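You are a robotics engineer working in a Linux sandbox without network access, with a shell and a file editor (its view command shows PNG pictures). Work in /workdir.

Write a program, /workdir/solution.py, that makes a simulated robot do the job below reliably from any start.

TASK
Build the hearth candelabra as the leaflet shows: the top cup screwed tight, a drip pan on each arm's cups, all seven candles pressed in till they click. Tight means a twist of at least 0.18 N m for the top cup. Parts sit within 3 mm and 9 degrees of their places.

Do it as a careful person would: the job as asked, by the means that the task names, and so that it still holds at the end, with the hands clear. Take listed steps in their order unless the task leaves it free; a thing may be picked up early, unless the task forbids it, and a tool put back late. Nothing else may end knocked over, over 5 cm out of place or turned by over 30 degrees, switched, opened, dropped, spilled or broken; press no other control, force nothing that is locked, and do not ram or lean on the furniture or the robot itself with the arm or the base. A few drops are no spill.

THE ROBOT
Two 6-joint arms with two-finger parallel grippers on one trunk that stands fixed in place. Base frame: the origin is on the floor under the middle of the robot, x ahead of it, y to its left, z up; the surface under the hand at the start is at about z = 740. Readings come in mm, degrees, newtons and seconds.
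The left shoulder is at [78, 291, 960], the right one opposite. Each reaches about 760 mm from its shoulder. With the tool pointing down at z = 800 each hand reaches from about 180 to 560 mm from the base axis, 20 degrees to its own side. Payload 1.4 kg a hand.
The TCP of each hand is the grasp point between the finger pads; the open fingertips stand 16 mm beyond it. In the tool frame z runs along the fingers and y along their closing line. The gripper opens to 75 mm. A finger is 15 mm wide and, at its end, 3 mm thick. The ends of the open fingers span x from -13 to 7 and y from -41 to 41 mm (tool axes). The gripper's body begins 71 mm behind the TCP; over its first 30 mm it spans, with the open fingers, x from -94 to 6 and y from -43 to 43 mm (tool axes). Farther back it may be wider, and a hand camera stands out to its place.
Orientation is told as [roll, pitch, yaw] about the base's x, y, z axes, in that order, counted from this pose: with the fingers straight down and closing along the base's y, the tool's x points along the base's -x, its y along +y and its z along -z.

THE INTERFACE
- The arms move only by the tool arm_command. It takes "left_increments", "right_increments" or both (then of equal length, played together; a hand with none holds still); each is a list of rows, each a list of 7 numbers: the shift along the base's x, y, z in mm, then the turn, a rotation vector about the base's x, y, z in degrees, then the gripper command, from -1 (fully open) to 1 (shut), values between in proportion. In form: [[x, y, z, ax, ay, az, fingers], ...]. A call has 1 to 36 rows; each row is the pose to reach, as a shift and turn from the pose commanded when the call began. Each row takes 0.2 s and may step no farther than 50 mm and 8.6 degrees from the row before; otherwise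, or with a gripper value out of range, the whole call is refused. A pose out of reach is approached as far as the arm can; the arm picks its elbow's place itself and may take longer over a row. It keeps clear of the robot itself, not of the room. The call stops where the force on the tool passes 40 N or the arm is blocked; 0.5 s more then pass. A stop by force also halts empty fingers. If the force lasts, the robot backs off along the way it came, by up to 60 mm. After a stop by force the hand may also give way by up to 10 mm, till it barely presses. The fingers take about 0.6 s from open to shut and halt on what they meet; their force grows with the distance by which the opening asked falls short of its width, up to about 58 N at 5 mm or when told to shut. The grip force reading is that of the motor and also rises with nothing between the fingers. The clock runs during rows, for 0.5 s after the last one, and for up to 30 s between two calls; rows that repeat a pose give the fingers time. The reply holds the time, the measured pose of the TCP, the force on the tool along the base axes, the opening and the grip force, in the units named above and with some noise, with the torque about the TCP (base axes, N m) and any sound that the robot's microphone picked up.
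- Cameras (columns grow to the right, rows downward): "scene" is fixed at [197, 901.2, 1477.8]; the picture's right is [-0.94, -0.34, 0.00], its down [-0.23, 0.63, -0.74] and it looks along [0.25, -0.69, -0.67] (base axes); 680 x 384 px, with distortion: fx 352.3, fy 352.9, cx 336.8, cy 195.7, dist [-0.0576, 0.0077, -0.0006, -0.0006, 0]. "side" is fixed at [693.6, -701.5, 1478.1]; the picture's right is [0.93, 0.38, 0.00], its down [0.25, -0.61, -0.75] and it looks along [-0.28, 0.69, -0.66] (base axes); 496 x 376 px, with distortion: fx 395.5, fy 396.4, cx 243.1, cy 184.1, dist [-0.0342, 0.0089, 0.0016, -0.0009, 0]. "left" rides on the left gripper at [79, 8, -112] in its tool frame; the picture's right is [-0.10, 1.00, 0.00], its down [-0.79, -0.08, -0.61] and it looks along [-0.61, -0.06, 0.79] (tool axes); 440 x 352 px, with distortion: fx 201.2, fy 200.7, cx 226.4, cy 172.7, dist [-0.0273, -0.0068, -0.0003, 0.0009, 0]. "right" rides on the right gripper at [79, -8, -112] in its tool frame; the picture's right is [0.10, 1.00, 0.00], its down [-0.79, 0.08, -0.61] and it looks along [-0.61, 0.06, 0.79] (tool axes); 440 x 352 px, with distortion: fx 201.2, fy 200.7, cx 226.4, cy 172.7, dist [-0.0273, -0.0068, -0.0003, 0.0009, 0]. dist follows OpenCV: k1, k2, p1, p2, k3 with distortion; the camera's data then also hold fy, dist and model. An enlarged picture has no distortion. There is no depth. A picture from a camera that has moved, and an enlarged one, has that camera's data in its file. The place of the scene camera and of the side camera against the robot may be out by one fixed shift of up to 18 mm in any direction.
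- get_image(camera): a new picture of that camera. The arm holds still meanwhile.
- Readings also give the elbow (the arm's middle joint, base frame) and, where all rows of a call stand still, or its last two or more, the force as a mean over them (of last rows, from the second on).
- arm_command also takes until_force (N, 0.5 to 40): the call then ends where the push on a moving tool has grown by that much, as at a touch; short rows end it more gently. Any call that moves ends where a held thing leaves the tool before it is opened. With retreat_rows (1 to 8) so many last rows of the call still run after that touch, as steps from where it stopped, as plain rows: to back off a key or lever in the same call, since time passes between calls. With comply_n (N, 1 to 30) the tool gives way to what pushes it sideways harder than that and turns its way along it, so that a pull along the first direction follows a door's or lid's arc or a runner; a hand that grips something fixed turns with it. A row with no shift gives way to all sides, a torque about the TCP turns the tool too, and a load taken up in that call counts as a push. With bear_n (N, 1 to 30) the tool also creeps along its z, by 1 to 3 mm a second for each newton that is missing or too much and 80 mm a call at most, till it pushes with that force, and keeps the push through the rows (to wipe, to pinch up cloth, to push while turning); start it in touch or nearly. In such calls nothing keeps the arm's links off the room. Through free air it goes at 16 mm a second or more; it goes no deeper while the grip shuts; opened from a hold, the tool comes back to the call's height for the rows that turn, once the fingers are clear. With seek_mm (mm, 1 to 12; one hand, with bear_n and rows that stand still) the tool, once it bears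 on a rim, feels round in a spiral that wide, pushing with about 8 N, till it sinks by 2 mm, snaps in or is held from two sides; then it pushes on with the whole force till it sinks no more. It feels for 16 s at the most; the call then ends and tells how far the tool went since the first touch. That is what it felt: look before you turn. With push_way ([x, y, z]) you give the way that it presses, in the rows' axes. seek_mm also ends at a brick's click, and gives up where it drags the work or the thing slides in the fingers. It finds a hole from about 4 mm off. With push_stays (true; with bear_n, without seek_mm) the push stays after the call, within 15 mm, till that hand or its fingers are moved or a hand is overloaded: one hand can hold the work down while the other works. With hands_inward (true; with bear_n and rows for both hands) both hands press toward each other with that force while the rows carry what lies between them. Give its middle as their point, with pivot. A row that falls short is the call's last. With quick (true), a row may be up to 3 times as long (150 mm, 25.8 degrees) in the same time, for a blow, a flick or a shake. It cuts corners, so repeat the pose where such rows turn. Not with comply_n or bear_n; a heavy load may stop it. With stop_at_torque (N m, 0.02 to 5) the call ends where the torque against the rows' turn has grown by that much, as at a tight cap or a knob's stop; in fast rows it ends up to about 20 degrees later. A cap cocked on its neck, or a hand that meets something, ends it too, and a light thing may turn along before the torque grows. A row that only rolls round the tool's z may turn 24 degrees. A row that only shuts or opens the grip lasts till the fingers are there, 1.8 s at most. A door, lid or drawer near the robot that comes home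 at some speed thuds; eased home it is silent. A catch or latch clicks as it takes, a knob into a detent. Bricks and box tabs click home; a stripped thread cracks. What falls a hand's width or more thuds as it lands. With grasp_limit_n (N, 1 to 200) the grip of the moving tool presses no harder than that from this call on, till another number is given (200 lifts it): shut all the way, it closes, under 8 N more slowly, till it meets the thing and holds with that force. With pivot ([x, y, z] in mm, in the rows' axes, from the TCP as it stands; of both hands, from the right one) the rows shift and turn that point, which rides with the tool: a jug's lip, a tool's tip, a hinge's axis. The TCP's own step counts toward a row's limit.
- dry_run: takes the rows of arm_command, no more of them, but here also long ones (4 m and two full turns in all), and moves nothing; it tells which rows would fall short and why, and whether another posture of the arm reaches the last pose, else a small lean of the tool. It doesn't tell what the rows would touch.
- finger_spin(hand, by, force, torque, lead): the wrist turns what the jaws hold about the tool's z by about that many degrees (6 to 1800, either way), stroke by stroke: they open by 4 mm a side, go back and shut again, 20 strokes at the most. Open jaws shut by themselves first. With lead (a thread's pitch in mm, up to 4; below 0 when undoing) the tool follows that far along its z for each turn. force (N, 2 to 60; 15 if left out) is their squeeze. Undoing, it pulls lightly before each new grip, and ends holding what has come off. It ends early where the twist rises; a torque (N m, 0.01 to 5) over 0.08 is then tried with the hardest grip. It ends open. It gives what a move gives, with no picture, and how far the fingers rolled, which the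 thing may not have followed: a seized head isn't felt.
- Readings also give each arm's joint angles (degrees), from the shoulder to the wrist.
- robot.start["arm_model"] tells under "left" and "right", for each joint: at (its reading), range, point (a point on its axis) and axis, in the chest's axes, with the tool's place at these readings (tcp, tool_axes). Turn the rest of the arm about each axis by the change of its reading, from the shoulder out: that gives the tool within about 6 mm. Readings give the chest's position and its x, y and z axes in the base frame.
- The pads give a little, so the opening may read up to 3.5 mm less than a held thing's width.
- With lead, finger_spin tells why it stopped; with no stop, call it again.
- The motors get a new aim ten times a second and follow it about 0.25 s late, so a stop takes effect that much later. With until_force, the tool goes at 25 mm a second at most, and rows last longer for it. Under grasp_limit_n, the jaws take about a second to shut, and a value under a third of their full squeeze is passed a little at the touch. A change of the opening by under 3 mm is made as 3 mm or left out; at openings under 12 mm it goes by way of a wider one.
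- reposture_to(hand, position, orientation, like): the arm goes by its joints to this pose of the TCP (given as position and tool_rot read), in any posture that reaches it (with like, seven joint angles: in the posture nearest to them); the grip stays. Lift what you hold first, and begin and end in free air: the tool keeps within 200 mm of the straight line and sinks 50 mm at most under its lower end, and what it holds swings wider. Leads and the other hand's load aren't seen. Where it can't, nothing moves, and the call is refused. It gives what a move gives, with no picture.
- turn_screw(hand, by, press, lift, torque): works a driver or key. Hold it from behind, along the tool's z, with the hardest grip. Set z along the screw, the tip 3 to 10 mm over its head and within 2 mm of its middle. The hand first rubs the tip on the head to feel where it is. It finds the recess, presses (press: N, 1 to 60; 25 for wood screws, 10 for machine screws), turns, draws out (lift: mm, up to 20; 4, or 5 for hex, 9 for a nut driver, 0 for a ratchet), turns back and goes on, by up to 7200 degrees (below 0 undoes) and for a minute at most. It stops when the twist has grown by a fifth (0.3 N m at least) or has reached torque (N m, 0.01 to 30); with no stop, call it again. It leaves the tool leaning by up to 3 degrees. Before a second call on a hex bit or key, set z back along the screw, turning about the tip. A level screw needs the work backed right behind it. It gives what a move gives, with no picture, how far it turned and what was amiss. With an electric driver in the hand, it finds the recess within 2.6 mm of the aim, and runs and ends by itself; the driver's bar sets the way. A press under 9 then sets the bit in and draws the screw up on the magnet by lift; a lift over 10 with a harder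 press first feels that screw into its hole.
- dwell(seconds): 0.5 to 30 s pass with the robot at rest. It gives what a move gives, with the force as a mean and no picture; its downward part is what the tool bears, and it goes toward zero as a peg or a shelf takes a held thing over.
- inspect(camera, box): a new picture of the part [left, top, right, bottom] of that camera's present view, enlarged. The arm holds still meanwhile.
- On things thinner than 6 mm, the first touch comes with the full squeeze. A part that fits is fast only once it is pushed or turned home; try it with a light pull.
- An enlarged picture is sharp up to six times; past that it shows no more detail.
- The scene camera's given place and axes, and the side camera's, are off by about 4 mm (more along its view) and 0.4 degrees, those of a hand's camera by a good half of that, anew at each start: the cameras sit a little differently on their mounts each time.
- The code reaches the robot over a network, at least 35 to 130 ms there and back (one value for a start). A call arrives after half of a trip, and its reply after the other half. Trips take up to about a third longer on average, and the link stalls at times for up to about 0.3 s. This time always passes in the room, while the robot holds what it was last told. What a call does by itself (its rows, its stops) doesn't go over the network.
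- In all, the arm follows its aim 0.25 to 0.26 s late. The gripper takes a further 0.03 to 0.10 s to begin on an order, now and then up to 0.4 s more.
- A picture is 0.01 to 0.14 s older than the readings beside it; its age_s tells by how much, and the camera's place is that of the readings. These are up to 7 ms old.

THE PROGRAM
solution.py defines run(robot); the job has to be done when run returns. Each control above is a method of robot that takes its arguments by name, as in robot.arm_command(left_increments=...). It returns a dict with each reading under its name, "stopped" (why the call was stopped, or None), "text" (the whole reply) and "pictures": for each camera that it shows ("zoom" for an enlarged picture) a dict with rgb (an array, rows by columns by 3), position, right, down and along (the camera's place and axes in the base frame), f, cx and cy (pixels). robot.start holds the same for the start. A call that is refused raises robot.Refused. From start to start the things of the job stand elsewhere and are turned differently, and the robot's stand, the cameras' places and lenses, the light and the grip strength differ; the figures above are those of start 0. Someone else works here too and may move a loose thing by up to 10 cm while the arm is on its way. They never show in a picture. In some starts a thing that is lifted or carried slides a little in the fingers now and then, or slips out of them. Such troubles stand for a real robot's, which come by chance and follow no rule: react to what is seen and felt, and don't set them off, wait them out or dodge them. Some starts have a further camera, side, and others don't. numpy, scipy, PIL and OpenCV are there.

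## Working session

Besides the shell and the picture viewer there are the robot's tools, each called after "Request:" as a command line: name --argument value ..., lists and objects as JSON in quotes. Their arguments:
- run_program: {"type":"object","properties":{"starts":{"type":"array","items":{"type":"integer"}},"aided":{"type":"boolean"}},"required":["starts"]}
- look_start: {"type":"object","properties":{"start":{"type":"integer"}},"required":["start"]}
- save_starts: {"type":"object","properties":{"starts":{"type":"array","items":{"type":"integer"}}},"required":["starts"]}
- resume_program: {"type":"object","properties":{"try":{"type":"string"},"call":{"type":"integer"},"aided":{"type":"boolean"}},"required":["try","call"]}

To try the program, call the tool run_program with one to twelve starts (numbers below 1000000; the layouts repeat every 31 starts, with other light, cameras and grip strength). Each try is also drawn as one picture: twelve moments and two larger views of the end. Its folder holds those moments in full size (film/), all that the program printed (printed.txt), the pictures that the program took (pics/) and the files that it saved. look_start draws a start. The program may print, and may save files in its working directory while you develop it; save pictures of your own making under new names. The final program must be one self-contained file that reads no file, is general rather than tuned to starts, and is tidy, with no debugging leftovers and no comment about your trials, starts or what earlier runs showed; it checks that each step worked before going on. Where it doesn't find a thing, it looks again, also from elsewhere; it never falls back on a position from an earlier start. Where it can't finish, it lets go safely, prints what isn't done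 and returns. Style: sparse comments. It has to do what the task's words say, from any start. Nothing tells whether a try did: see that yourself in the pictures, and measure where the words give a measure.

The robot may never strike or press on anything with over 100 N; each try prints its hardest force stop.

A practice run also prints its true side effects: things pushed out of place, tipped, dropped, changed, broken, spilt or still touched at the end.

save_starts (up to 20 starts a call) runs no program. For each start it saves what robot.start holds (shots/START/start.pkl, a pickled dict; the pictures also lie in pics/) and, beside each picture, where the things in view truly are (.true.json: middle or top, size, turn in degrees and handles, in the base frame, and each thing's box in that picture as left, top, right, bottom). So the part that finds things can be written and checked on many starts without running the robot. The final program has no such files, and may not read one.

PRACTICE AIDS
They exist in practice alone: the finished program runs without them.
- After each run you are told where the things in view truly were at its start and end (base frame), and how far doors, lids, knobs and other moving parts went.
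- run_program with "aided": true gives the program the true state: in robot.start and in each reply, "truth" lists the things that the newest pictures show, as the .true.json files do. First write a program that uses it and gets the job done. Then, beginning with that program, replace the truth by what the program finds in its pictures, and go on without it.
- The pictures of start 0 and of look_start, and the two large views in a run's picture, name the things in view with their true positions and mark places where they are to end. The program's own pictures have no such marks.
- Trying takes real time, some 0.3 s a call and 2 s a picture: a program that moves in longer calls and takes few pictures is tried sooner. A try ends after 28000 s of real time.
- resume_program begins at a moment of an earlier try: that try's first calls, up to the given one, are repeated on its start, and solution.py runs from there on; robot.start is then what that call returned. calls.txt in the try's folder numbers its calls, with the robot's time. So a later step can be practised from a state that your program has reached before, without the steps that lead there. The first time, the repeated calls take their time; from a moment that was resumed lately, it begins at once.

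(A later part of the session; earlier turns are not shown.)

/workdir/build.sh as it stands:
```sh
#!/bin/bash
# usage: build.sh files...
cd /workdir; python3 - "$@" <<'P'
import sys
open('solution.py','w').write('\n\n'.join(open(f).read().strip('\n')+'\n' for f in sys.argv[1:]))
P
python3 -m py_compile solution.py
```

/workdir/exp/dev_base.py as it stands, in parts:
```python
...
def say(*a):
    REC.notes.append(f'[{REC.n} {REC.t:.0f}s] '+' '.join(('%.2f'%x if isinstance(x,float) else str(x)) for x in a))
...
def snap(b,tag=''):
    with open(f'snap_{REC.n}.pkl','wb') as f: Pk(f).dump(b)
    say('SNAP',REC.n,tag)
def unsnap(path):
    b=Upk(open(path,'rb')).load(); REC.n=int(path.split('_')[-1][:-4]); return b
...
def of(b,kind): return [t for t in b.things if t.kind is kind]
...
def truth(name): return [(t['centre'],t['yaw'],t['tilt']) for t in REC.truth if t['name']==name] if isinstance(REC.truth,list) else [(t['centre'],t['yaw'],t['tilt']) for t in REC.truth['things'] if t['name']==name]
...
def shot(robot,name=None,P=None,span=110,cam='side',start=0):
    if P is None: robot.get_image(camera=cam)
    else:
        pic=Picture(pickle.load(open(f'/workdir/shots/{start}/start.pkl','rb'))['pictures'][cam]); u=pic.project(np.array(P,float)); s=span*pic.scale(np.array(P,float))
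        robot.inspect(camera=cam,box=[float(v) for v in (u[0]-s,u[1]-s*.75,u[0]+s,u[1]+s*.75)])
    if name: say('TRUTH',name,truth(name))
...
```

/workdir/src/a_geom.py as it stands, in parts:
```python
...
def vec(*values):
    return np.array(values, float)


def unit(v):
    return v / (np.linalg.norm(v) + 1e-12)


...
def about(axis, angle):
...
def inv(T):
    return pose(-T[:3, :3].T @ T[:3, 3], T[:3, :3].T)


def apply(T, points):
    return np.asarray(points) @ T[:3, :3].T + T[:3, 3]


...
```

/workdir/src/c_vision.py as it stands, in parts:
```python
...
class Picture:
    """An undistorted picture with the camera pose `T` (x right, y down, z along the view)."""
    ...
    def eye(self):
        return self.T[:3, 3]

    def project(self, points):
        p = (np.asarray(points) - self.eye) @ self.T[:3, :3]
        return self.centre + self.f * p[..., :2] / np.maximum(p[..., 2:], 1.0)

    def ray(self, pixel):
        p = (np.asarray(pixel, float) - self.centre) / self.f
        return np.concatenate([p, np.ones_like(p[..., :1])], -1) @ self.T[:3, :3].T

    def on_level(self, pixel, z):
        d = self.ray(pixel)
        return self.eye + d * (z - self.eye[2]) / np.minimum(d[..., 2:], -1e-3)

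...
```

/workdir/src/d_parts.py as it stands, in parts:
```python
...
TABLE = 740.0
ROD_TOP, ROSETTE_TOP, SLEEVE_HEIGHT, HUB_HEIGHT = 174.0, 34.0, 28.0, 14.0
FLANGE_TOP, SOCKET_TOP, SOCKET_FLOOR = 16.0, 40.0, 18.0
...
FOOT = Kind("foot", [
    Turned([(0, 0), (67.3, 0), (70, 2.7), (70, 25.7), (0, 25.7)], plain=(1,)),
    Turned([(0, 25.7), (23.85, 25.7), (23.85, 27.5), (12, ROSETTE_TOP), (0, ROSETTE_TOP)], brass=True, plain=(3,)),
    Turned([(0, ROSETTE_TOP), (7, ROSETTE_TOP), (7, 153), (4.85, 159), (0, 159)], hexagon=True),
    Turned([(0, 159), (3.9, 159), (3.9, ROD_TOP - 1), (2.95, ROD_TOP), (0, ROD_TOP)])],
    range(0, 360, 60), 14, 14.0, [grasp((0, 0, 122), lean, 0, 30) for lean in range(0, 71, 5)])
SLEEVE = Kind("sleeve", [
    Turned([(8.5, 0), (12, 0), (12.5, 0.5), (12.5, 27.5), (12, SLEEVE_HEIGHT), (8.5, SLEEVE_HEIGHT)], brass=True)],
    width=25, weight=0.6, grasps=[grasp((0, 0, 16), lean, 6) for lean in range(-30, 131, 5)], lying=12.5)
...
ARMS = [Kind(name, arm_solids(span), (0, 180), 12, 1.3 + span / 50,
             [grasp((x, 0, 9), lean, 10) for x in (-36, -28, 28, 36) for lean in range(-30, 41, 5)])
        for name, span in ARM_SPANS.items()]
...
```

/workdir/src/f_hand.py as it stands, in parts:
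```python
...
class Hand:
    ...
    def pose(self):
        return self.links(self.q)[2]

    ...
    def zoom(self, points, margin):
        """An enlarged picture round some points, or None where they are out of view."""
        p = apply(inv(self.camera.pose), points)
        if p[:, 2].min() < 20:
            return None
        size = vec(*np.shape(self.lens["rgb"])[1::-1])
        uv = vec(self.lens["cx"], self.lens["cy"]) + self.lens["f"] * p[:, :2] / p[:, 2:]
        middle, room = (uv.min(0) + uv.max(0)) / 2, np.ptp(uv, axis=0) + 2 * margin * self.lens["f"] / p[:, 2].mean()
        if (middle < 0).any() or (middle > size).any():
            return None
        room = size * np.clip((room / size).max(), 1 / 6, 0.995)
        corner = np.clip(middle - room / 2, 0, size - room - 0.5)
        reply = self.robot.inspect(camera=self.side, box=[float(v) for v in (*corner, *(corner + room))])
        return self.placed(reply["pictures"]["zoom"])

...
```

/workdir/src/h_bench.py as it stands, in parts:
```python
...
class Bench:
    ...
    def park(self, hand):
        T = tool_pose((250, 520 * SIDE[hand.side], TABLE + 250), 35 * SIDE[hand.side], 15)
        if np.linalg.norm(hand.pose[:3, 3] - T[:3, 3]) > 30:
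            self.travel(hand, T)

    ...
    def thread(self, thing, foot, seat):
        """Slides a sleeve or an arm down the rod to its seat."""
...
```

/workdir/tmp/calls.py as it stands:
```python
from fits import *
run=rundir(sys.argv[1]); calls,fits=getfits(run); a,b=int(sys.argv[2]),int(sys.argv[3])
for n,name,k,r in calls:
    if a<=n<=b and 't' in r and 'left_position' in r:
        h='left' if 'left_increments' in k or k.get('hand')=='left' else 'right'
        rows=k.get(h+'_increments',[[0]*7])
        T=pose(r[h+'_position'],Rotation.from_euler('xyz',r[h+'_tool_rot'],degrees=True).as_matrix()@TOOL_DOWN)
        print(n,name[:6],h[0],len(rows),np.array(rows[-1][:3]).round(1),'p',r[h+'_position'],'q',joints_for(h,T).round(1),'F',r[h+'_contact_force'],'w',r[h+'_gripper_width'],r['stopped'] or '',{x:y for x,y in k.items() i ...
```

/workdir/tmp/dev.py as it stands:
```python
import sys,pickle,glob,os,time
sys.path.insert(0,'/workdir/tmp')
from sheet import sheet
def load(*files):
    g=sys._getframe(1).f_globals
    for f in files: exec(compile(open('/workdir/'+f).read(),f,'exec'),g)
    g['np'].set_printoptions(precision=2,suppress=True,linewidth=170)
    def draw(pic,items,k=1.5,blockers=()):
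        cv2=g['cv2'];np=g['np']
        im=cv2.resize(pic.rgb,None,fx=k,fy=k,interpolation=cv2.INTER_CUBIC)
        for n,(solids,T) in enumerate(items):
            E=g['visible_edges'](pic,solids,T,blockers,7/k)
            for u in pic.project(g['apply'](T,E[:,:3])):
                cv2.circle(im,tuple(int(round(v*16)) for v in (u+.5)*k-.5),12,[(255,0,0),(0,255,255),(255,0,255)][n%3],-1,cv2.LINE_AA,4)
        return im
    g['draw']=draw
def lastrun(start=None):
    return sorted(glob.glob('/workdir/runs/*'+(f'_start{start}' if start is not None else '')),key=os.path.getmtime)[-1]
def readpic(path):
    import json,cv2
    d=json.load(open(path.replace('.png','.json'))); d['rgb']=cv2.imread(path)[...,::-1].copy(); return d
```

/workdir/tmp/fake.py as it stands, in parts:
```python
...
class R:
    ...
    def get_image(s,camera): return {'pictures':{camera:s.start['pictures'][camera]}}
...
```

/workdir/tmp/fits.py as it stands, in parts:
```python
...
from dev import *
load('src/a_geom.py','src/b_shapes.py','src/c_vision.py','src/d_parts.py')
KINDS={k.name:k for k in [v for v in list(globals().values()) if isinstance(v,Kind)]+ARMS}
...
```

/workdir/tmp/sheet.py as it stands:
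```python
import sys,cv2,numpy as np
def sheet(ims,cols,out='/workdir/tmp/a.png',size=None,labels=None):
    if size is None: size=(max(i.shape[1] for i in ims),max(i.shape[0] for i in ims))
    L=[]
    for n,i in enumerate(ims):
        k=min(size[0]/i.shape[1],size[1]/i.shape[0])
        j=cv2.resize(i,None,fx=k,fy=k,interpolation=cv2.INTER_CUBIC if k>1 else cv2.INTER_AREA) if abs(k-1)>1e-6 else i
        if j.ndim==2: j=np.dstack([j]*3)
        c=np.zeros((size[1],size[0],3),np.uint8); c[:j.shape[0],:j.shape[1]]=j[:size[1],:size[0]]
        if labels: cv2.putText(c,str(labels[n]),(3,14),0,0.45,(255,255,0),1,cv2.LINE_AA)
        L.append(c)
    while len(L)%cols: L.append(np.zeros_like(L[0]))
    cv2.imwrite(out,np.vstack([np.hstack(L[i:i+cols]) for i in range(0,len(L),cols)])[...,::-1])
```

```bash
cd /workdir && head -45 runs/014_start0/notes.txt; cd tmp && python3 fits.py 014 foot sleeve "long arm"
```

```text
[141 364s] SLEEVE 0
[142 373s]     travel l [245. 249. 801.] err [ 0.9  0.1  2.7  0.1 -0.7 -0.3] F [ 0. -1.  0.]
[143 373s]   fit sleeve sup 0.78 n 290 d [ 4.7  2.7 -1.  -0.3 -0.6 -0. ] sd [10.5 10.4  1.   0.4  0.4  5.2]
[146 385s]     settle l [248. 251. 786.] err [-1.  -0.6 -0.2 -0.1  0.1 -0.1] F [-0. -1.  0.]
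[147 388s]     slide l [248. 251. 761.] err [ 4.8 -0.1  0.5 -0.  -0.4 -0.1] F [ 1.  0. -1.]
[148 392s]     settle l [248. 251. 761.] err [ 0.6  0.   0.2  0.1  0.  -0. ] F [ 0.  0. -0.]
[149 393s]     fingers l 0 w 23.50
[150 396s]     slide l [249. 252. 801.] err [ 4.7  0.1 -0.3  0.1 -0.9  0.1] F [ 0.  0. -0.]
[151 396s]   fit sleeve sup 0.93 n 512 d [ 0.9  0.6 -0.3 -0.1  0.5 -0. ] sd [1.8 1.2 2.  2.  2.7 1.5]
[151 396s] place [-0.1  -0.35 34.  ] held [-8.41  0.03 20.2 ] [ -3.25 -29.34  11.74]
[152 403s]     travel l [359.  44. 958.] err [ 1.1  2.8  1.6  0.1 -0.5 -0.1] F [-1.  1. -2.]
[153 407s]     settle l [359.  44. 958.] err [-0.  -0.   0.7 -0.1 -0.1  0.1] F [-1.  1. -1.]
[154 407s]   fit foot sup 0.91 n 380 d [-0.6 -0.5 -1.5 -0.1  0.4  0.4] sd [2.3 2.  1.4 0.4 0.4 1.2]
[155 407s]   fit foot sup 0.81 n 354 d [-0.   0.1  2.2 -0.1  0.1  0. ] sd [0.2 0.2 0.7 0.2 0.2 1. ]
[157 416s]     settle l [359.  44. 942.] err [ 0.1  0.3 -1.4  0.   0.2  0. ] F [ 0. -0. -1.]
[158 416s]   fit foot sup 0.90 n 393 d [-0.3 -0.6 -1.7 -0.   0.1  0. ] sd [1.6 1.1 1.1 0.2 0.3 0.7]
[159 416s]   fit sleeve sup 0.92 n 514 d [-0.  -0.   0.  -0.1 -0.  -0. ] sd [0.1 0.1 0.4 0.3 0.3 1.5]
[159 416s]   aim [ 0.24  0.76 -0.46  0.    0.1   0.03]
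[160 420s]     slide l [359.  44. 926.] err [-0.5  0.7  1.5  0.   0.1  0. ] F [ 1. -0. -1.]
[160 420s] short by 1.46
[161 423s]     slide l [359.  44. 905.] err [ 0.1  0.7  1.  -0.1 -0.2  0. ] F [-1.  1. -0.]
[161 423s] short by 1.01
[162 430s]     slide l [359.  44. 795.] err [-0.1  0.5  1.5 -0.   0.1  0.1] F [-0. -0. -0.]
[162 430s] short by 1.46
[164 433s]     fingers l 41 w 40.50
[165 438s]     slide l [359.  44. 958.] err [ 0.8  0.2 -0.2 -0.2 -0.4  0.1] F [-1.  0.  0.]
[166 438s]   fit sleeve sup 0.92 n 165 d [-0.7  1.2  0.4  0.1  0.2 -0. ] sd [2.2 1.5 1.4 1.2 1.3 2.1]
[166 438s] seated [ 0.03 -0.28 34.04] [  0.03   0.11 -12.06]
[167 438s] TRUTH brass sleeve [([354.0, 42.0, 790.0], 48.0, 0), ([450.0, 263.0, 754.0], 71.0, 0), ([242.0, 365.0, 754.0], -134.0, 0)]
[167 438s] SNAP 167 
[167 438s] ARM 0
[168 444s]     travel l [481. 433. 799.] err [-0.7 -3.4  1.5 -0.5  0.1  0. ] F [-1. -0.  1.]
[168 444s] Traceback (most recent call last):
  File "solution.py", line 1220, in run
    try: main(REC)
         ~~~~^^^^^
  File "solution.py", line 1257, in main
    say('ARM',i); b.thread(of(b,arm)[0],foot,pose((0,0,z),about('z',60*i+60))); z+=14
                  ~~~~~~~~^^^^^^^^^^^^^^^^^^^^^^^^^^^^^^^^^^^^^^^^^^^^^^^^^^^^
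  File "solution.py", line 1122, in thread
    self.pick(hand, thing, T)
    ~~~~~~~~~^^^^^^^^^^^^^^^^
  File "solution.py", line 1049, in pick
    raise Trouble(f"the {kind.name} isn't where it was")
<run_path>.Trouble: the long arm isn't where it was
```

View /workdir/tmp/a.png

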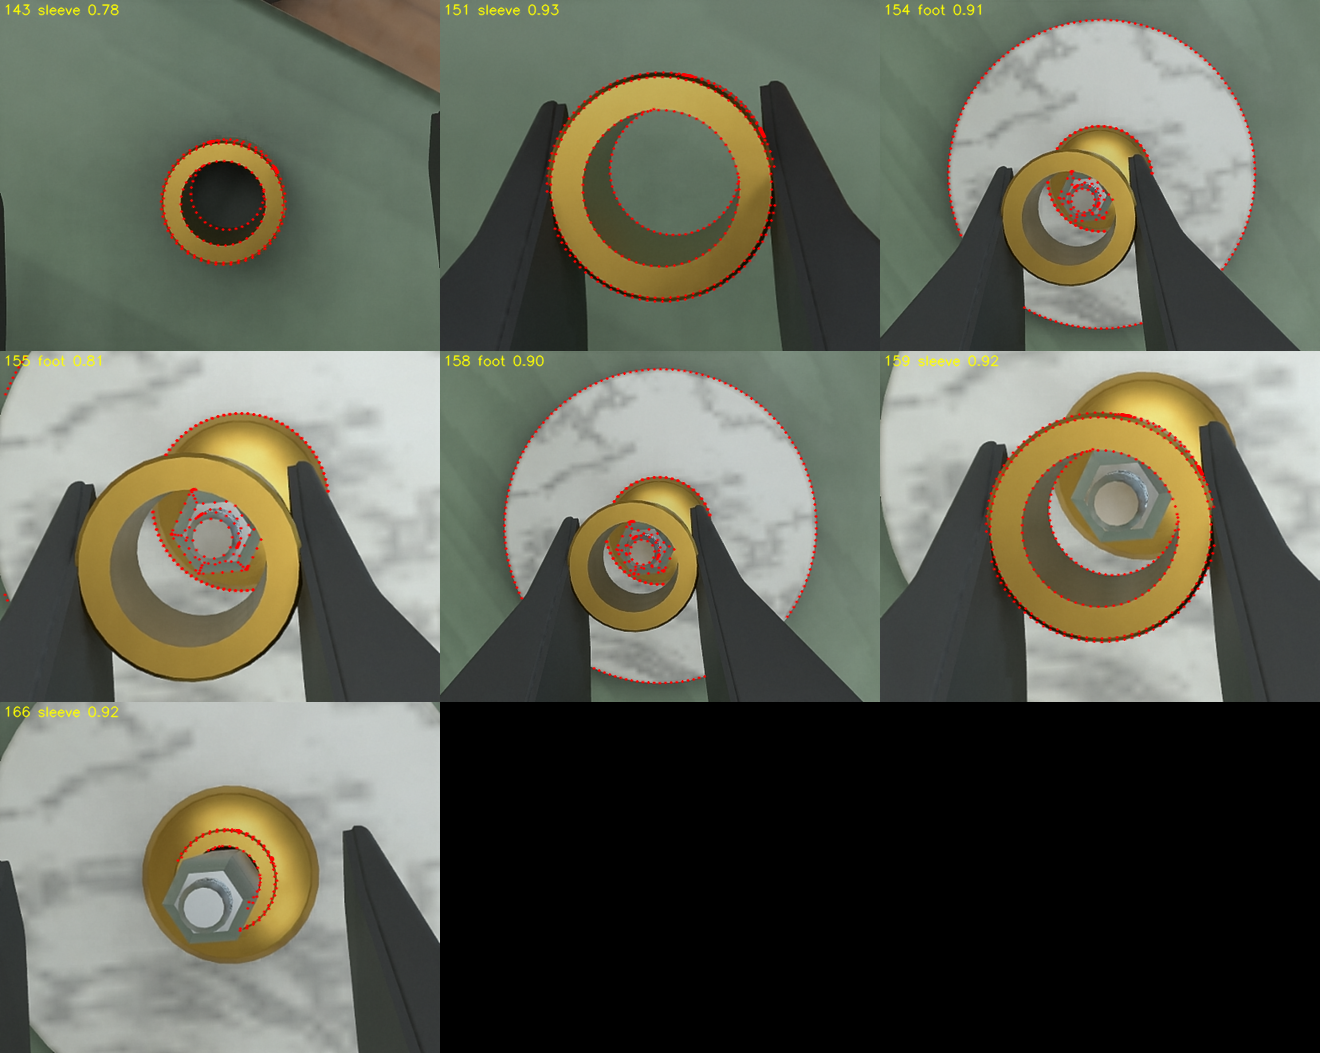

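```bash
cd /workdir && python3 - <<'E'
p='src/f_hand.py'; s=open(p).read()
old=s[s.index("        p = apply(inv(self.camera.pose), points)"):s.index("        room = size * np.clip(")]
new='''        p = apply(inv(self.camera.pose), points)
        size = vec(*np.shape(self.lens["rgb"])[1::-1])
        uv = vec(self.lens["cx"], self.lens["cy"]) + self.lens["f"] * p[:, :2] / np.maximum(p[:, 2:], 1)
        inside = (p[:, 2] > 20) & ((uv > 0) & (uv < size)).all(1)
        if inside.mean() < 0.3:
            return None
        p, uv = p[inside], uv[inside]
        middle, room = (uv.min(0) + uv.max(0)) / 2, np.ptp(uv, axis=0) + 2 * margin * self.lens["f"] / p[:, 2].mean()
'''
s=s.replace(old,new); open(p,'w').write(s)
p='src/d_parts.py'; s=open(p).read()
s=s.replace("174.0, 34.0, 28.0","174.0, 36.0, 28.0"); open(p,'w').write(s)
E
cat > exp/e9.py <<'E'
def main(robot):
    b=unsnap('/workdir/runs/014_start0/snap_167.pkl'); L,R=b.hands
    foot=of(b,FOOT)[0]; z=ROSETTE_TOP; of(b,SLEEVE)[0].T[2,3]=36
    for i,(s,arm) in enumerate(zip(of(b,SLEEVE),ARMS)):
        if i:
            say('SLEEVE',i); b.thread(s,foot,pose((0,0,z)))
            shot(robot,'brass sleeve',foot.middle); snap(b)
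        z+=28
        say('ARM',i); b.thread(of(b,arm)[0],foot,pose((0,0,z),about('z',60*i+60))); z+=14
        shot(robot,arm.name.replace(' ',' iron '),foot.middle); say(truth('candelabra foot')); snap(b)
    b.park(L)
E
./build.sh src/[a-h]*.py exp/dev_base.py exp/e9.py && timeout 500 python3 tmp/fake.py | tail -3
```

```text
sol.Trouble: the long arm isn't where it was

calls 169 real 0 cpu 1
```

Request:
resume_program --try "runs/014_start0" --call 167 --aided true

```text
start 0: the program ran to its end; ended at 747 s after 116 calls; force stops 0; side effects: none; picture: runs/015_start0/film.png
truly, at the start (base frame, mm): candelabra foot middle [483.0, 116.0, 827.0], turned 91.0 degrees; brass sleeve middle [242.0, 247.0, 754.0], turned 20.0 degrees; long iron arm middle [515.0, 433.0, 760.0], turned 0.0 degrees; brass sleeve middle [450.0, 263.0, 754.0], turned 71.0 degrees; medium iron arm middle [473.0, 339.0, 760.0], turned 1.0 degrees; brass sleeve middle [359.0, 53.0, 754.0], turned 158.0 degrees; short iron arm middle [344.0, 578.0, 760.0], turned 23.0 degrees; drip pan middle [281.0, 10.0, 745.0], turned 154.0 degrees; drip pan middle [430.0, -53.0, 745.0], turned 163.0 degrees; drip pan middle [343.0, -252.0, 745.0], turned 151.0 degrees; drip pan middle [391.0, 239.0, 745.0], turned 92.0 degrees; drip pan middle [356.0, -400.0, 745.0], turned 13.0 degrees; drip pan middle [542.0, -8.0, 745.0], turned -50.0 degrees; top cup middle [325.0, 203.0, 756.0], turned -78.0 degrees; dinner candle middle [490.0, -135.0, 794.0], turned -94.0 degrees; dinner candle middle [486.0, -187.0, 794.0], turned -94.0 degrees
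truly, at the end (base frame, mm): candelabra foot middle [354.0, 42.0, 827.0], turned 60.0 degrees; brass sleeve middle [354.0, 42.0, 790.0], turned 48.0 degrees; long iron arm middle [354.0, 42.0, 824.0], turned -59.0 degrees; brass sleeve middle [354.0, 41.0, 832.0], turned 37.0 degrees; medium iron arm middle [353.0, 42.0, 866.0], turned 0.0 degrees; brass sleeve middle [354.0, 42.0, 874.0], turned 139.0 degrees; short iron arm middle [344.0, 578.0, 760.0], turned 23.0 degrees; drip pan middle [326.0, -323.0, 745.0], turned 96.0 degrees; drip pan middle [415.0, -466.0, 745.0], turned 96.0 degrees; drip pan middle [343.0, -252.0, 745.0], turned 151.0 degrees; drip pan middle [240.0, 462.0, 745.0], turned 132.0 degrees; drip pan middle [356.0, -400.0, 745.0], turned 13.0 degrees; drip pan middle [542.0, -8.0, 745.0], turned -50.0 degrees; top cup middle [325.0, 203.0, 756.0], turned -78.0 degrees; dinner candle middle [490.0, -135.0, 794.0], turned -94.0 degrees; dinner candle middle [486.0, -187.0, 794.0], turned -94.0 degrees
goals, top, None, lambda T: -T[2, 3] / 15)
              ~~~~~~~~~^^^^^^^^^^^^^^^^^^^^^^^^^^^^^^^^^^^^^^^^^^^^^^^^^^
  File "solution.py", line 1025, in plan
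    if second.max() > 0:
       ~~~~~~~~~~^^
    return umr_maximum(a, axis, None, out, keepdims, initial, where)
ValueError: zero-size array to reduction operation maximum which has no identity

calls 283 real 218 cpu 12
```

```bash
cd /workdir && grep -v "travel\|settle" runs/015_start0/notes.txt | cut -c1-150 | head -90; cd tmp && python3 fits.py 015 "long arm" "medium arm"
```

```text
[167 439s] ARM 0
[169 444s]   fit long arm sup 0.82 n 452 d [ 2.3  2.6 -0.3  0.3 -0.2  0.2] sd [3.1 2.9 1.9 0.4 0.4 1.6]
[173 460s]     slide l [482. 434. 759.] err [-2.5 -0.4  0.4 -0.1  0.3 -0. ] F [-1. -1. -0.]
[175 465s]     fingers l 0 w 11.50
[176 468s]     slide l [481. 434. 798.] err [-1.9 -1.  -2.6 -0.2  0.7  0. ] F [ 0.  1. -4.]
[177 468s]   fit long arm sup 0.77 n 267 d [ 0.3  0.1 -0.1  0.1 -0.1  0. ] sd [2.3 0.7 2.  1.5 3.  1.5]
[177 468s] place [-0.07 -0.08 64.  ] held [-22.09   0.08  42.  ] [-0.1  39.84  0.04]
[180 480s]   fit foot sup 0.98 n 21 d [-0.7 -2.3  1.1 -0.3  0.  -0.2] sd [2.1 1.9 1.8 0.3 0.4 0.7]
[181 480s]   fit foot sup 0.00 n 0 d [0. 0. 0. 0. 0. 0.] sd [0.7 0.8 0.9 0.2 0.2 0.7]
[184 488s]   fit foot sup 0.91 n 27 d [ 0.3 -0.6  0.6 -0.1 -0.1 -0. ] sd [1.7 1.5 1.6 0.3 0.3 0.7]
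[185 488s]   fit long arm sup 0.83 n 351 d [ 0.2  0.2  0.1 -0.   0.1  0.1] sd [0.3 0.5 0.2 0.3 0.3 0.3]
[185 488s]   aim [-1.66  0.58 -1.33  0.18  0.26  0.2 ]
[187 494s]   fit foot sup 0.97 n 26 d [ 0.6  0.3  0.2  0.  -0.1  0. ] sd [1.3 1.1 1.3 0.2 0.3 0.7]
[187 494s]   aim [-0.27 -0.1  -0.01  0.17  0.25  0.02]
[188 497s]     slide l [336.  80. 922.] err [-0.3 -0.1  1.   0.1  0.2  0. ] F [ 0. -0. -4.]
[188 497s] short by 0.80
[189 500s]     slide l [336.  80. 901.] err [ 1.3 -0.8  2.1 -0.1 -0.4  0. ] F [ 0. -0. -4.]
[189 500s] short by 2.36
[190 506s]     slide l [335.  80. 821.] err [ 1.5  0.   1.8 -0.3 -0.7  0.2] F [-1.  0. -4.]
[190 506s] short by 2.24
[192 508s]     fingers l 28 w 28.50
[193 513s]     slide l [336.  79. 955.] err [ 3.8 -1.5  5.3 -0.8 -1.3  0.1] F [ 1.  0. -0.]
[194 513s]   fit long arm sup 0.66 n 296 d [ 1.   0.1 -1.2  0.1  0.2 -0.1] sd [2.1 1.7 1.9 1.2 1.3 2.1]
[194 513s] seated [-0.01 -0.16 63.9 ] [   0.11    0.3  -120.11]
[195 513s] TRUTH long iron arm [([354.0, 42.0, 824.0], -59.0, 0)]
[195 513s] [([354.0, 42.0, 827.0], 60.0, 0)]
[195 513s] SNAP 195 
[195 513s] SLEEVE 1
[197 521s]   fit sleeve sup 0.82 n 376 d [ 2.   0.1 -0.7  0.1 -0.1  0. ] sd [3.  2.6 1.7 0.3 0.4 5.2]
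[201 536s]     slide l [452. 264. 760.] err [ 1.2  0.4  0.4 -0.1 -0.1  0.1] F [ 0. -0. -0.]
[202 537s]     fingers l 0 w 23.50
[203 540s]     slide l [453. 264. 800.] err [ 3.6  0.2  2.3 -0.1 -0.6  0. ] F [ 0.  1. -0.]
[204 540s]   fit sleeve sup 0.78 n 402 d [-0.7  0.1 -0.4 -0.5 -0.  -0. ] sd [2.2 0.6 2.  1.5 3.  1.5]
[204 540s] place [-0.11 -0.   78.  ] held [14.06 -0.06 15.35] [-30.97  43.44 -67.26]
[207 550s]   fit foot sup 0.51 n 297 d [ 1.3 -0.6  0.3 -0.3 -0.1 -0.4] sd [1.8 1.9 1.8 0.4 0.3 0.7]
[208 550s]   fit foot sup 0.43 n 326 d [ 0.2 -0.1 -0.2 -0.1  0.  -0.3] sd [0.5 0.4 0.4 0.2 0.1 0.5]
[211 559s]   fit foot sup 0.57 n 327 d [ 0.2 -0.8  0.3 -0.1 -0.1 -0.1] sd [1.4 1.4 1.4 0.3 0.3 0.4]
[212 559s]   fit sleeve sup 0.78 n 460 d [-0.  0. -0.  0. -0.  0.] sd [0.3 0.3 0.1 0.3 0.3 1.5]
[212 559s]   aim [-0.14 -0.16  0.32  0.1  -0.09  0.18]
[213 563s]     slide l [356.  43. 925.] err [-1.  -0.6 -2.5  0.2  0.2  0.1] F [ 1. -0. -1.]
[213 563s] short by -2.55
[214 566s]     slide l [356.  43. 904.] err [-0.2 -0.  -0.3  0.1 -0.1 -0.1] F [ 0. -1.  0.]
[214 566s] short by -0.32
[215 571s]     slide l [356.  43. 838.] err [ 0.9 -0.   0.8  0.1 -0.2 -0. ] F [-1.  0.  0.]
[215 571s] short by 0.80
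[217 573s]     fingers l 41 w 41.50
[218 578s]     slide l [357.  43. 957.] err [ 2.  -2.   3.5 -0.5 -0.6  0. ] F [0. 1. 1.]
[218 578s] seated [-0.11 -0.   78.  ] [  0.01  -0.   -23.99]
[219 578s] TRUTH brass sleeve [([354.0, 42.0, 790.0], 48.0, 0), ([354.0, 41.0, 832.0], 37.0, 0), ([242.0, 365.0, 754.0], -134.0, 0)]
[219 578s] SNAP 219 
[219 578s] ARM 1
[221 583s]   fit medium arm sup 0.81 n 523 d [ 1.2 -0.1 -0.1  0.1 -0.1  0.1] sd [2.8 2.6 1.6 0.3 0.4 1.6]
[225 598s]     slide l [447. 339. 759.] err [-3.1 -0.6 -1.2 -0.   0.5 -0.1] F [-2. -0. -0.]
[227 604s]     fingers l 0 w 11.50
[228 607s]     slide l [446. 339. 798.] err [ 1.4  0.1  1.3  0.1 -0.4  0.1] F [ 2.  0. -3.]
[229 607s]   fit medium arm sup 0.76 n 367 d [-0.5  0.1 -0.4  0.2  0.   0.1] sd [2.3 0.7 2.  1.5 3.  1.5]
[229 607s] place [ -0.03  -0.02 106.  ] held [-14.93   0.18  36.46] [-0.23 39.84 -0.09]
[232 619s]   fit foot sup 0.93 n 103 d [ 2.1 -0.3 -0.1 -0.1 -0.4  0.2] sd [1.8 2.1 1.6 0.4 0.3 0.4]
[233 619s]   fit foot sup 0.00 n 0 d [0. 0. 0. 0. 0. 0.] sd [0.6 0.4 0.5 0.2 0.1 0.4]
[236 628s]   fit foot sup 0.90 n 117 d [ 0.1 -1.5 -0.4 -0.1 -0.1 -0.1] sd [1.3 1.6 1.3 0.3 0.3 0.4]
[237 628s]   fit medium arm sup 0.83 n 276 d [-0.3  0.   0.1 -0.   0.1 -0. ] sd [0.5 0.2 0.2 0.3 0.3 0.3]
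[237 628s]   aim [-1.22  0.27  0.23  0.2   0.13 -0.03]
[240 637s]   fit foot sup 0.90 n 116 d [ 0.5 -0.7 -0.3  0.  -0.2 -0. ] sd [1.2 1.4 1.1 0.3 0.2 0.4]
[240 637s]   aim [-0.73  1.08 -0.55  0.05  0.14 -0.05]
[243 646s]   fit foot sup 0.90 n 119 d [ 0.7 -0.5 -0.1 -0.  -0.2  0. ] sd [1.2 1.4 1.2 0.3 0.2 0.4]
[243 646s]   aim [-1.35 -1.22 -1.67  0.13  0.17 -0.3 ]
[245 650s]   fit foot sup 0.90 n 115 d [ 0.2  0.1 -0.5  0.1 -0.1  0. ] sd [0.8 0.8 0.8 0.2 0.2 0.4]
[245 650s]   aim [-0.53 -0.05 -0.37 -0.07 -0.    0.07]
[246 654s]     slide l [324.  42. 922.] err [ 0.5  0.3  1.1  0.  -0.1 -0. ] F [ 0. -1. -4.]
[246 654s] short by 1.14
[247 657s]     slide l [324.  42. 901.] err [ 0.3  0.1  1.8  0.2 -0.  -0. ] F [-1. -1. -2.]
[247 657s] short by 1.76
[248 660s]     slide l [324.  42. 863.] err [ 0.2  0.5  1.   0.2 -0.1 -0. ] F [-1.  1. -3.]
[248 660s] short by 1.04
[250 663s]     fingers l 28 w 28.50
[251 667s]     slide l [324.  43. 954.] err [ 1.6 -2.3  2.  -0.6 -0.4 -0. ] F [ 1. -1.  0.]
[252 667s]   fit medium arm sup 0.80 n 401 d [ 0.5 -0.1 -0.5  0.  -0.  -0.4] sd [1.5 1.8 1.6 1.2 1.2 2. ]
[252 667s] seated [ -0.02  -0.07 105.94] [  0.02   0.05 -60.36]
[253 667s] TRUTH medium iron arm [([353.0, 42.0, 866.0], 0.0, 0)]
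[253 667s] [([354.0, 42.0, 827.0], 60.0, 0)]
[253 667s] SNAP 253 
[253 667s] SLEEVE 2
[255 676s]   fit sleeve sup 0.75 n 389 d [-0.4 -0.   0.5  0.   0.3  0. ] sd [3.  2.5 0.8 0.3 0.4 5.2]
[259 690s]     slide l [248. 368. 762.] err [-3.4 -0.7  8.6 -0.2  0.5  0.1] F [ 0. -1.  1.]
[263 698s]     fingers l 0 w 24.00
[264 701s]     slide l [240. 370. 801.] err [-2.8  1.1  1.4 -0.4  1.7  0.5] F [ 0. -0. -1.]
[265 701s]   fit sleeve sup 0.86 n 374 d [ 0.1  0.1 -0.1  1.3  1.2 -0. ] sd [1.5 1.7 2.  2.5 2.2 1.5]
[265 701s] place [ -0.04  -0.04 120.01] held [-1.83 -0.25 20.9 ] [ -11.39    1.59 -178.06]
[270 722s]   fit foot sup 0.86 n 356 d [-0.1 -0.1 -1.7  0.1  0.3  0.1] sd [1.9 1.9 1.3 0.3 0.3 0.5]
[271 722s]   fit foot sup 0.71 n 371 d [-0.2  0.3  0.8 -0.   0.1 -0.2] sd [0.3 0.2 0.6 0.1 0.1 0.4]
```

View /workdir/tmp/a.png

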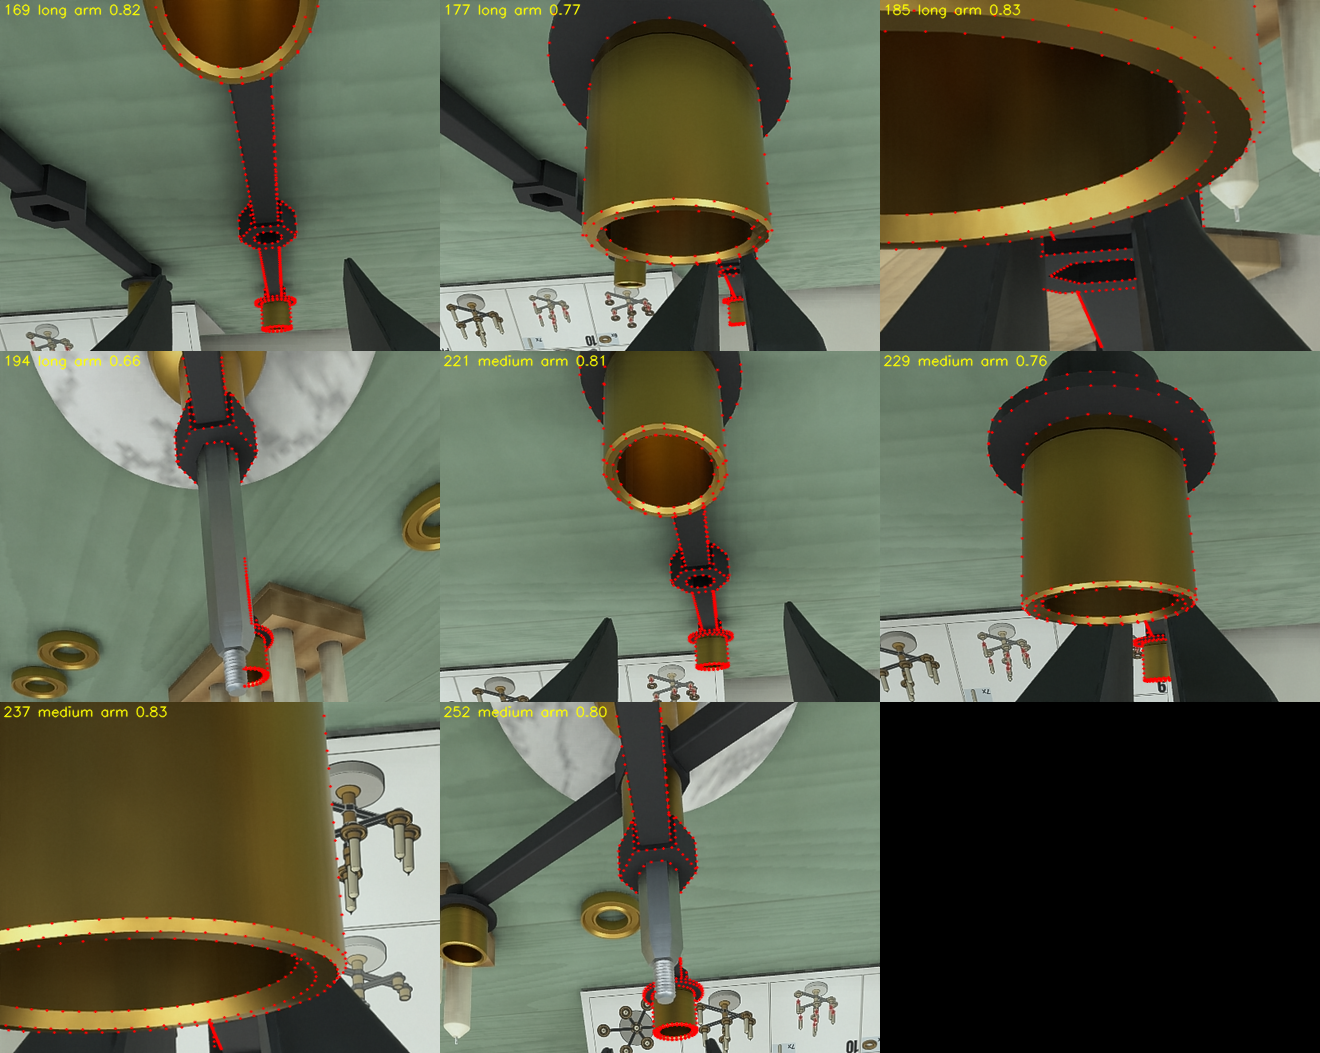

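```bash
cd /workdir && sed -n '/SLEEVE 2/,$p' runs/015_start0/notes.txt | cut -c1-150 | head -32; cd tmp; python3 calls.py 015 254 266
```

```text
[253 667s] SLEEVE 2
[254 676s]     travel l [248. 368. 802.] err [-0.2  1.3 -0.9  0.7  0.2 -0.1] F [ 0. -0. -0.]
[255 676s]   fit sleeve sup 0.75 n 389 d [-0.4 -0.   0.5  0.   0.3  0. ] sd [3.  2.5 0.8 0.3 0.4 5.2]
[258 688s]     settle l [248. 368. 787.] err [ 1.5  0.6  1.4  0.2 -0.5 -0.2] F [-1. -1.  0.]
[259 690s]     slide l [248. 368. 762.] err [-3.4 -0.7  8.6 -0.2  0.5  0.1] F [ 0. -1.  1.]
[262 697s]     settle l [248. 368. 762.] err [-8.2  2.3 -1.4 -0.1  3.5  1.7] F [-1.  0. -0.]
[263 698s]     fingers l 0 w 24.00
[264 701s]     slide l [240. 370. 801.] err [-2.8  1.1  1.4 -0.4  1.7  0.5] F [ 0. -0. -1.]
[265 701s]   fit sleeve sup 0.86 n 374 d [ 0.1  0.1 -0.1  1.3  1.2 -0. ] sd [1.5 1.7 2.  2.5 2.2 1.5]
[265 701s] place [ -0.04  -0.04 120.01] held [-1.83 -0.25 20.9 ] [ -11.39    1.59 -178.06]
[266 709s]     travel l [354.  44. 956.] err [-10.3  -2.6   0.8   2.9  -0.8   1.5] F [ 0. -1.  0.]
[269 722s]     settle l [354.  44. 956.] err [-3.9  0.1 -0.8  1.4 -0.7  1. ] F [-0.  0. -1.]
[270 722s]   fit foot sup 0.86 n 356 d [-0.1 -0.1 -1.7  0.1  0.3  0.1] sd [1.9 1.9 1.3 0.3 0.3 0.5]
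[271 722s]   fit foot sup 0.71 n 371 d [-0.2  0.3  0.8 -0.   0.1 -0.2] sd [0.3 0.2 0.6 0.1 0.1 0.4]
[273 730s]     settle l [355.  44. 940.] err [-0.3 -0.6  0.6  0.1 -0.3  0.2] F [-0.  1. -1.]
[274 730s]   fit foot sup 0.86 n 326 d [ 0.4  0.  -1.   0.1  0.2  0. ] sd [1.6 1.6 1.1 0.3 0.3 0.4]
[275 730s]   fit sleeve sup 0.83 n 425 d [ 0.  -0.  -0.1  0.3 -0.2  0. ] sd [0.3 0.2 0.3 0.3 0.3 1.5]
[275 730s]   aim [-0.42 -0.6   1.18  0.23 -0.46  0.18]
[276 734s]     slide l [355.  44. 924.] err [-0.2 -1.3  3.   0.1 -0.6  0.2] F [-1.  1.  0.]
[276 734s] short by 3.08
[277 738s]     slide l [355.  44. 903.] err [-0.9 -0.8  3.5  0.1 -0.5 -0.1] F [-1.  2. -1.]
[277 738s] short by 3.50
[278 741s]     slide l [355.  44. 880.] err [-0.3  0.1  3.4  0.1 -0.4 -0.1] F [-1.  2. -1.]
[278 741s] short by 3.41
[280 743s]     fingers l 41 w 41.00
[281 747s]     slide l [354.  44. 959.] err [ 2.  -1.9 -3.6 -0.  -0.1  0. ] F [ 0. -0.  0.]
[282 747s]   fit sleeve sup 0.84 n 324 d [-0.3 -0.4 -0.2  0.1 -0.1  0. ] sd [1.6 1.6 1.3 1.2 1.2 2. ]
[282 747s] seated [ -0.11  -0.03 119.98] [-0.16 -0.16 83.99]
[283 747s] TRUTH brass sleeve [([354.0, 42.0, 790.0], 48.0, 0), ([354.0, 41.0, 832.0], 37.0, 0), ([354.0, 42.0, 874.0], 139.0, 0)]
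[283 747s] SNAP 283 
[283 747s] ARM 2
[283 747s] Traceback (most recent call last):
254 arm_co l 35 [ -83.8  315.9 -153.5] p [240.5, 363.2, 799.0] q [ 20.2   1.6 147.9  24.2   6.   27.8] F [0.4, -0.2, -0.3] w 75.0  
256 arm_co l 17 [ -0.   -0.  -14.7] p [240.9, 363.6, 785.5] q [ 20.5   4.7 149.1  19.9   5.7  27.7] F [0.6, -0.1, -0.1] w 41.0  
257 arm_co l 17 [ 0.  -0.8 -0.2] p [240.8, 362.8, 783.8] q [ 20.4   5.3 149.1  19.6   5.6  27.8] F [0.1, -0.3, -1.1] w 41.0  
258 arm_co l 17 [ 0.  -0.4  0.6] p [242.3, 362.5, 786.4] q [ 20.3   4.3 149.2  19.7   5.4  27.6] F [-1.1, -0.9, 0.1] w 41.0  
259 arm_co l 10 [ -0.5  -0.3 -25.8] p [237.6, 361.2, 768.7] q [ 20.6   8.7 150.6  14.9   5.3  27.6] F [0.0, -0.9, 1.0] w 41.0  
260 arm_co l 17 [ 0.  0. -0.] p [233.8, 360.1, 765.1] q [ 20.7   9.4 151.2  14.2   5.3  28.1] F [0.1, -0.3, 0.8] w 41.0  
261 arm_co l 17 [ 1.8  0.2 -2.1] p [233.1, 361.8, 761.3] q [ 21.   11.6 150.1  14.6   5.6  28.2] F [-1.0, -1.1, 0.4] w 41.0  
262 arm_co l 17 [ 1.1 -1.1 -0.3] p [232.8, 364.1, 759.3] q [ 21.   12.9 149.3  15.    6.5  28.7] F [-1.2, 0.3, -0.2] w 41.0  
263 arm_co l 3 [0 0 0] p [233.0, 364.2, 759.5] q [ 21.   12.9 149.2  15.1   6.5  28.7] F [-0.5, -1.1, 1.6] w 24.0  
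264 arm_co l 12 [-7.1  0.1 39.6] p [230.1, 365.2, 801.3] q [ 21.4   4.2 145.   29.8   6.8  28.8] F [0.0, -0.2, -0.6] w 24.0  
266 arm_co l 35 [ 115.1 -321.4  159.1] p [342.9, 47.7, 958.9] q [-42.8  31.1  69.2  76.3   5.    9.6] F [0.4, -1.4, 0.1] w 24.0  
```

```bash
cd /workdir && cat > exp/e10.py <<'E'
def main(robot):
    shot(robot,None,(170,320,860),200,'side'); shot(robot,None,(170,320,860),200,'scene'); robot.get_image(camera='left'); robot.get_image(camera='scene')
E
./build.sh src/[a-h]*.py exp/dev_base.py exp/e10.py
```

```text
(no output)
```

Request:
resume_program --try "runs/015_start0" --call 262 --aided true

```text
start 0: the program ran to its end; ended at 697 s after 4 calls; force stops 0; side effects: none; picture: runs/016_start0/film.png
truly, at the start (base frame, mm): candelabra foot middle [483.0, 116.0, 827.0], turned 91.0 degrees; brass sleeve middle [242.0, 247.0, 754.0], turned 20.0 degrees; long iron arm middle [515.0, 433.0, 760.0], turned 0.0 degrees; brass sleeve middle [450.0, 263.0, 754.0], turned 71.0 degrees; medium iron arm middle [473.0, 339.0, 760.0], turned 1.0 degrees; brass sleeve middle [359.0, 53.0, 754.0], turned 158.0 degrees; short iron arm middle [344.0, 578.0, 760.0], turned 23.0 degrees; drip pan middle [281.0, 10.0, 745.0], turned 154.0 degrees; drip pan middle [430.0, -53.0, 745.0], turned 163.0 degrees; drip pan middle [343.0, -252.0, 745.0], turned 151.0 degrees; drip pan middle [391.0, 239.0, 745.0], turned 92.0 degrees; drip pan middle [356.0, -400.0, 745.0], turned 13.0 degrees; drip pan middle [542.0, -8.0, 745.0], turned -50.0 degrees; top cup middle [325.0, 203.0, 756.0], turned -78.0 degrees; dinner candle middle [490.0, -135.0, 794.0], turned -94.0 degrees; dinner candle middle [486.0, -187.0,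 794.0], turned -94.0 degrees
truly, at the end (base frame, mm): candelabra foot middle [354.0, 42.0, 827.0], turned 60.0 degrees; brass sleeve middle [354.0, 42.0, 790.0], turned 48.0 degrees; long iron arm middle [354.0, 42.0, 824.0], turned -59.0 degrees; brass sleeve middle [354.0, 41.0, 832.0], turned 37.0 degrees; medium iron arm middle [353.0, 42.0, 866.0], turned 0.0 degrees; brass sleeve middle [242.0, 365.0, 754.0], turned -134.0 degrees; short iron arm middle [344.0, 578.0, 760.0], turned 23.0 degrees; drip pan middle [326.0, -323.0, 745.0], turned 96.0 degrees; drip pan middle [415.0, -466.0, 745.0], turned 96.0 degrees; drip pan middle [343.0, -252.0, 745.0], turned 151.0 degrees; drip pan middle [240.0, 462.0, 745.0], turned 132.0 degrees; drip pan middle [356.0, -400.0, 745.0], turned 13.0 degrees; drip pan middle [542.0, -8.0, 745.0], turned -50.0 degrees; top cup middle [325.0, 203.0, 756.0], turned -78.0 degrees; dinner candle middle [490.0, -135.0, 794.0], turned -94.0 degrees; dinner candle middle [486.0, -187.0, 794.0], turned -94.0 degrees
calls 4 real 2 cpu 0
```

```bash
cd /workdir && ls runs/016_start0/pics/*.png; cd tmp; python3 - <<'E'
from dev import *
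import cv2
fs=sorted(glob.glob('/workdir/runs/016_start0/pics/*.png'))[-4:]
sheet([cv2.imread(f)[...,::-1] for f in fs],2,size=(660,480))
E
```

```text
runs/016_start0/pics/313_zoom.png
runs/016_start0/pics/314_zoom.png
runs/016_start0/pics/315_left.png
runs/016_start0/pics/316_scene.png
```

View /workdir/tmp/a.png

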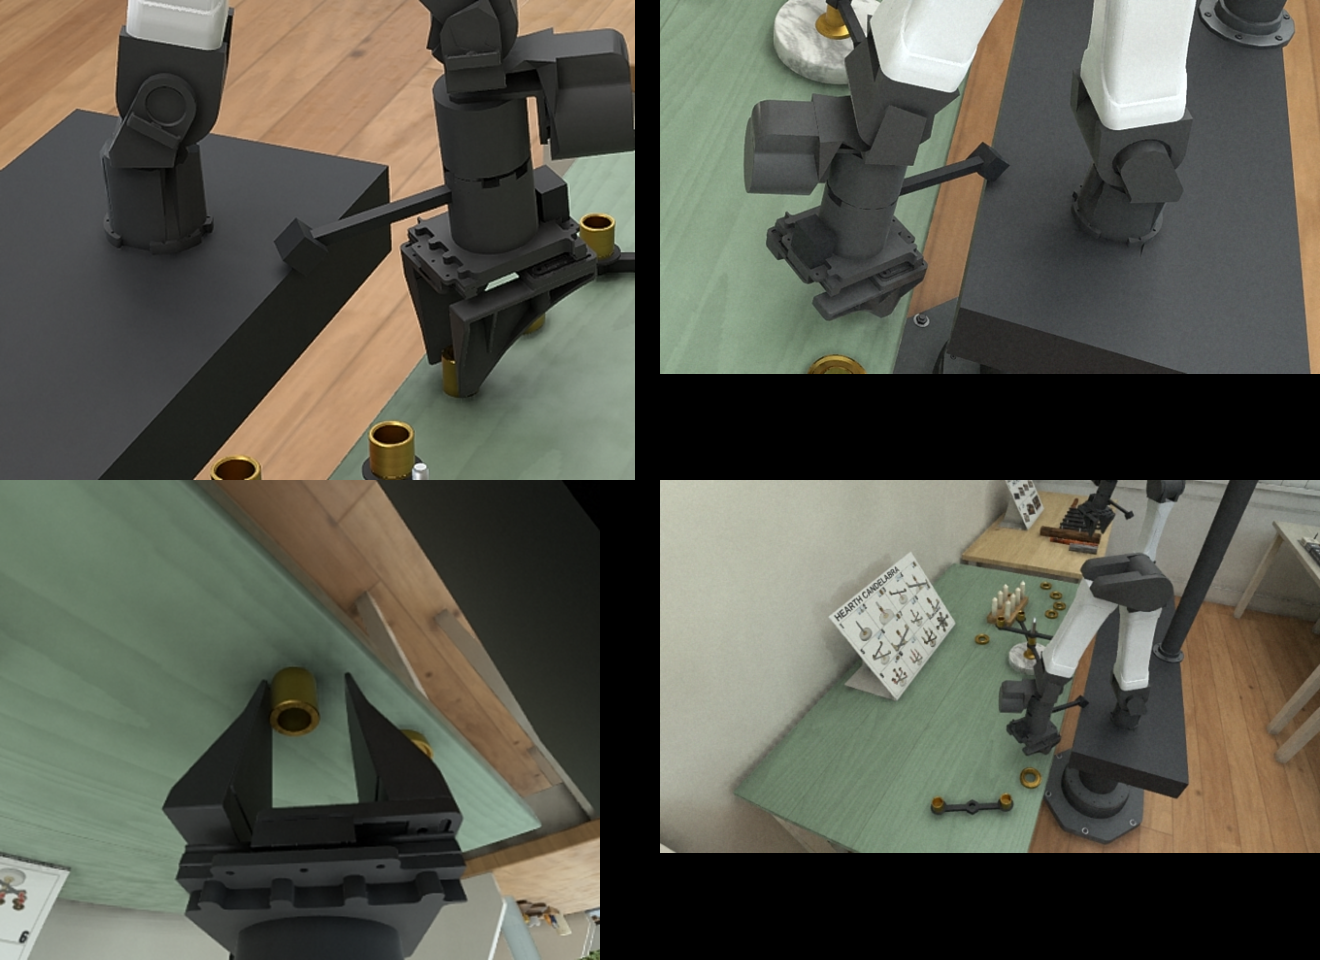

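```bash
cd /workdir/tmp; python3 - <<'E'
from dev import *
load('src/a_geom.py','src/b_shapes.py','src/c_vision.py')
A=Picture(readpic('/workdir/runs/016_start0/pics/313_zoom.png')); B=Picture(readpic('/workdir/runs/016_start0/pics/314_zoom.png')); C=Picture(readpic('/workdir/runs/016_start0/pics/316_scene.png'))
def tri(*ob):
    M=np.zeros((3,3)); v=np.zeros(3)
    for p,u in ob:
        d=unit(p.ray(u)); P=np.eye(3)-np.outer(d,d); M+=P; v+=P@p.eye
    return np.linalg.solve(M,v)
ka=480/376; kb=660/680
print('front-left top',tri((A,vec(388,167)/ka),(B,vec(298,310)/kb)))
print('front-left bottom',tri((A,vec(391,250)/ka),(B,vec(288,355)/kb)))
print('camera cube',tri((A,vec(301,246)/ka),(B,vec(329,163)/kb)))
print('base',tri((A,vec(158,228)/ka),(B,vec(458,215)/kb)))
z=tri((A,vec(388,167)/ka),(B,vec(298,310)/kb))[2]
print('back-left',A.on_level(vec(77,110)/ka,z),'front edge',A.on_level(vec(100,478)/ka,z))
E
python3 - <<'E'
import pickle
for s in range(0,31,5):
    d=pickle.load(open(f'/workdir/shots/{s}/start.pkl','rb')); print(s,d['chest position'],d['arm_model']['left'][0] if isinstance(d['arm_model']['left'],list) else list(d['arm_model']['left'].items())[0][1][0])
E
```

```text
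front-left top [166.98 442.45 853.23]
front-left bottom [166.01 441.58 791.17]
camera cube [169.05 300.7  865.85]
base [ 62.14 308.5  852.67]
back-left [-77.83 440.42 853.23] front edge [168.35  48.55 853.23]
0 [0.0, -0.1, 960.1] 28.05
5 [-0.0, -0.1, 960.0] -23.42
10 [-0.1, 0.1, 960.0] 43.25
15 [0.1, -0.1, 959.9] 29.01
20 [-0.1, 0.0, 960.0] -24.63
25 [0.0, -0.1, 960.2] -28.1
30 [0.1, 0.1, 960.0] -13.77
```

```bash
cd /workdir/tmp; python3 - <<'E'
from dev import *
load('src/a_geom.py','src/b_shapes.py','src/c_vision.py')
ims=[]
for s in (1,3,6,8,12,15,19,22,25,27,29,30):
    d=pickle.load(open(f'/workdir/shots/{s}/start.pkl','rb'))['pictures']; p=Picture(d['scene']); im=p.rgb.copy()
    for x in (-80,168):
        for y in (-445,445):
            for z in (791,853): cv2.circle(im,tuple(int(v) for v in p.project(vec(x,y,z))),2,(255,0,0),-1)
    ims.append(im)
sheet(ims,3,size=(450,290))
E
```

```text
(no output)
```

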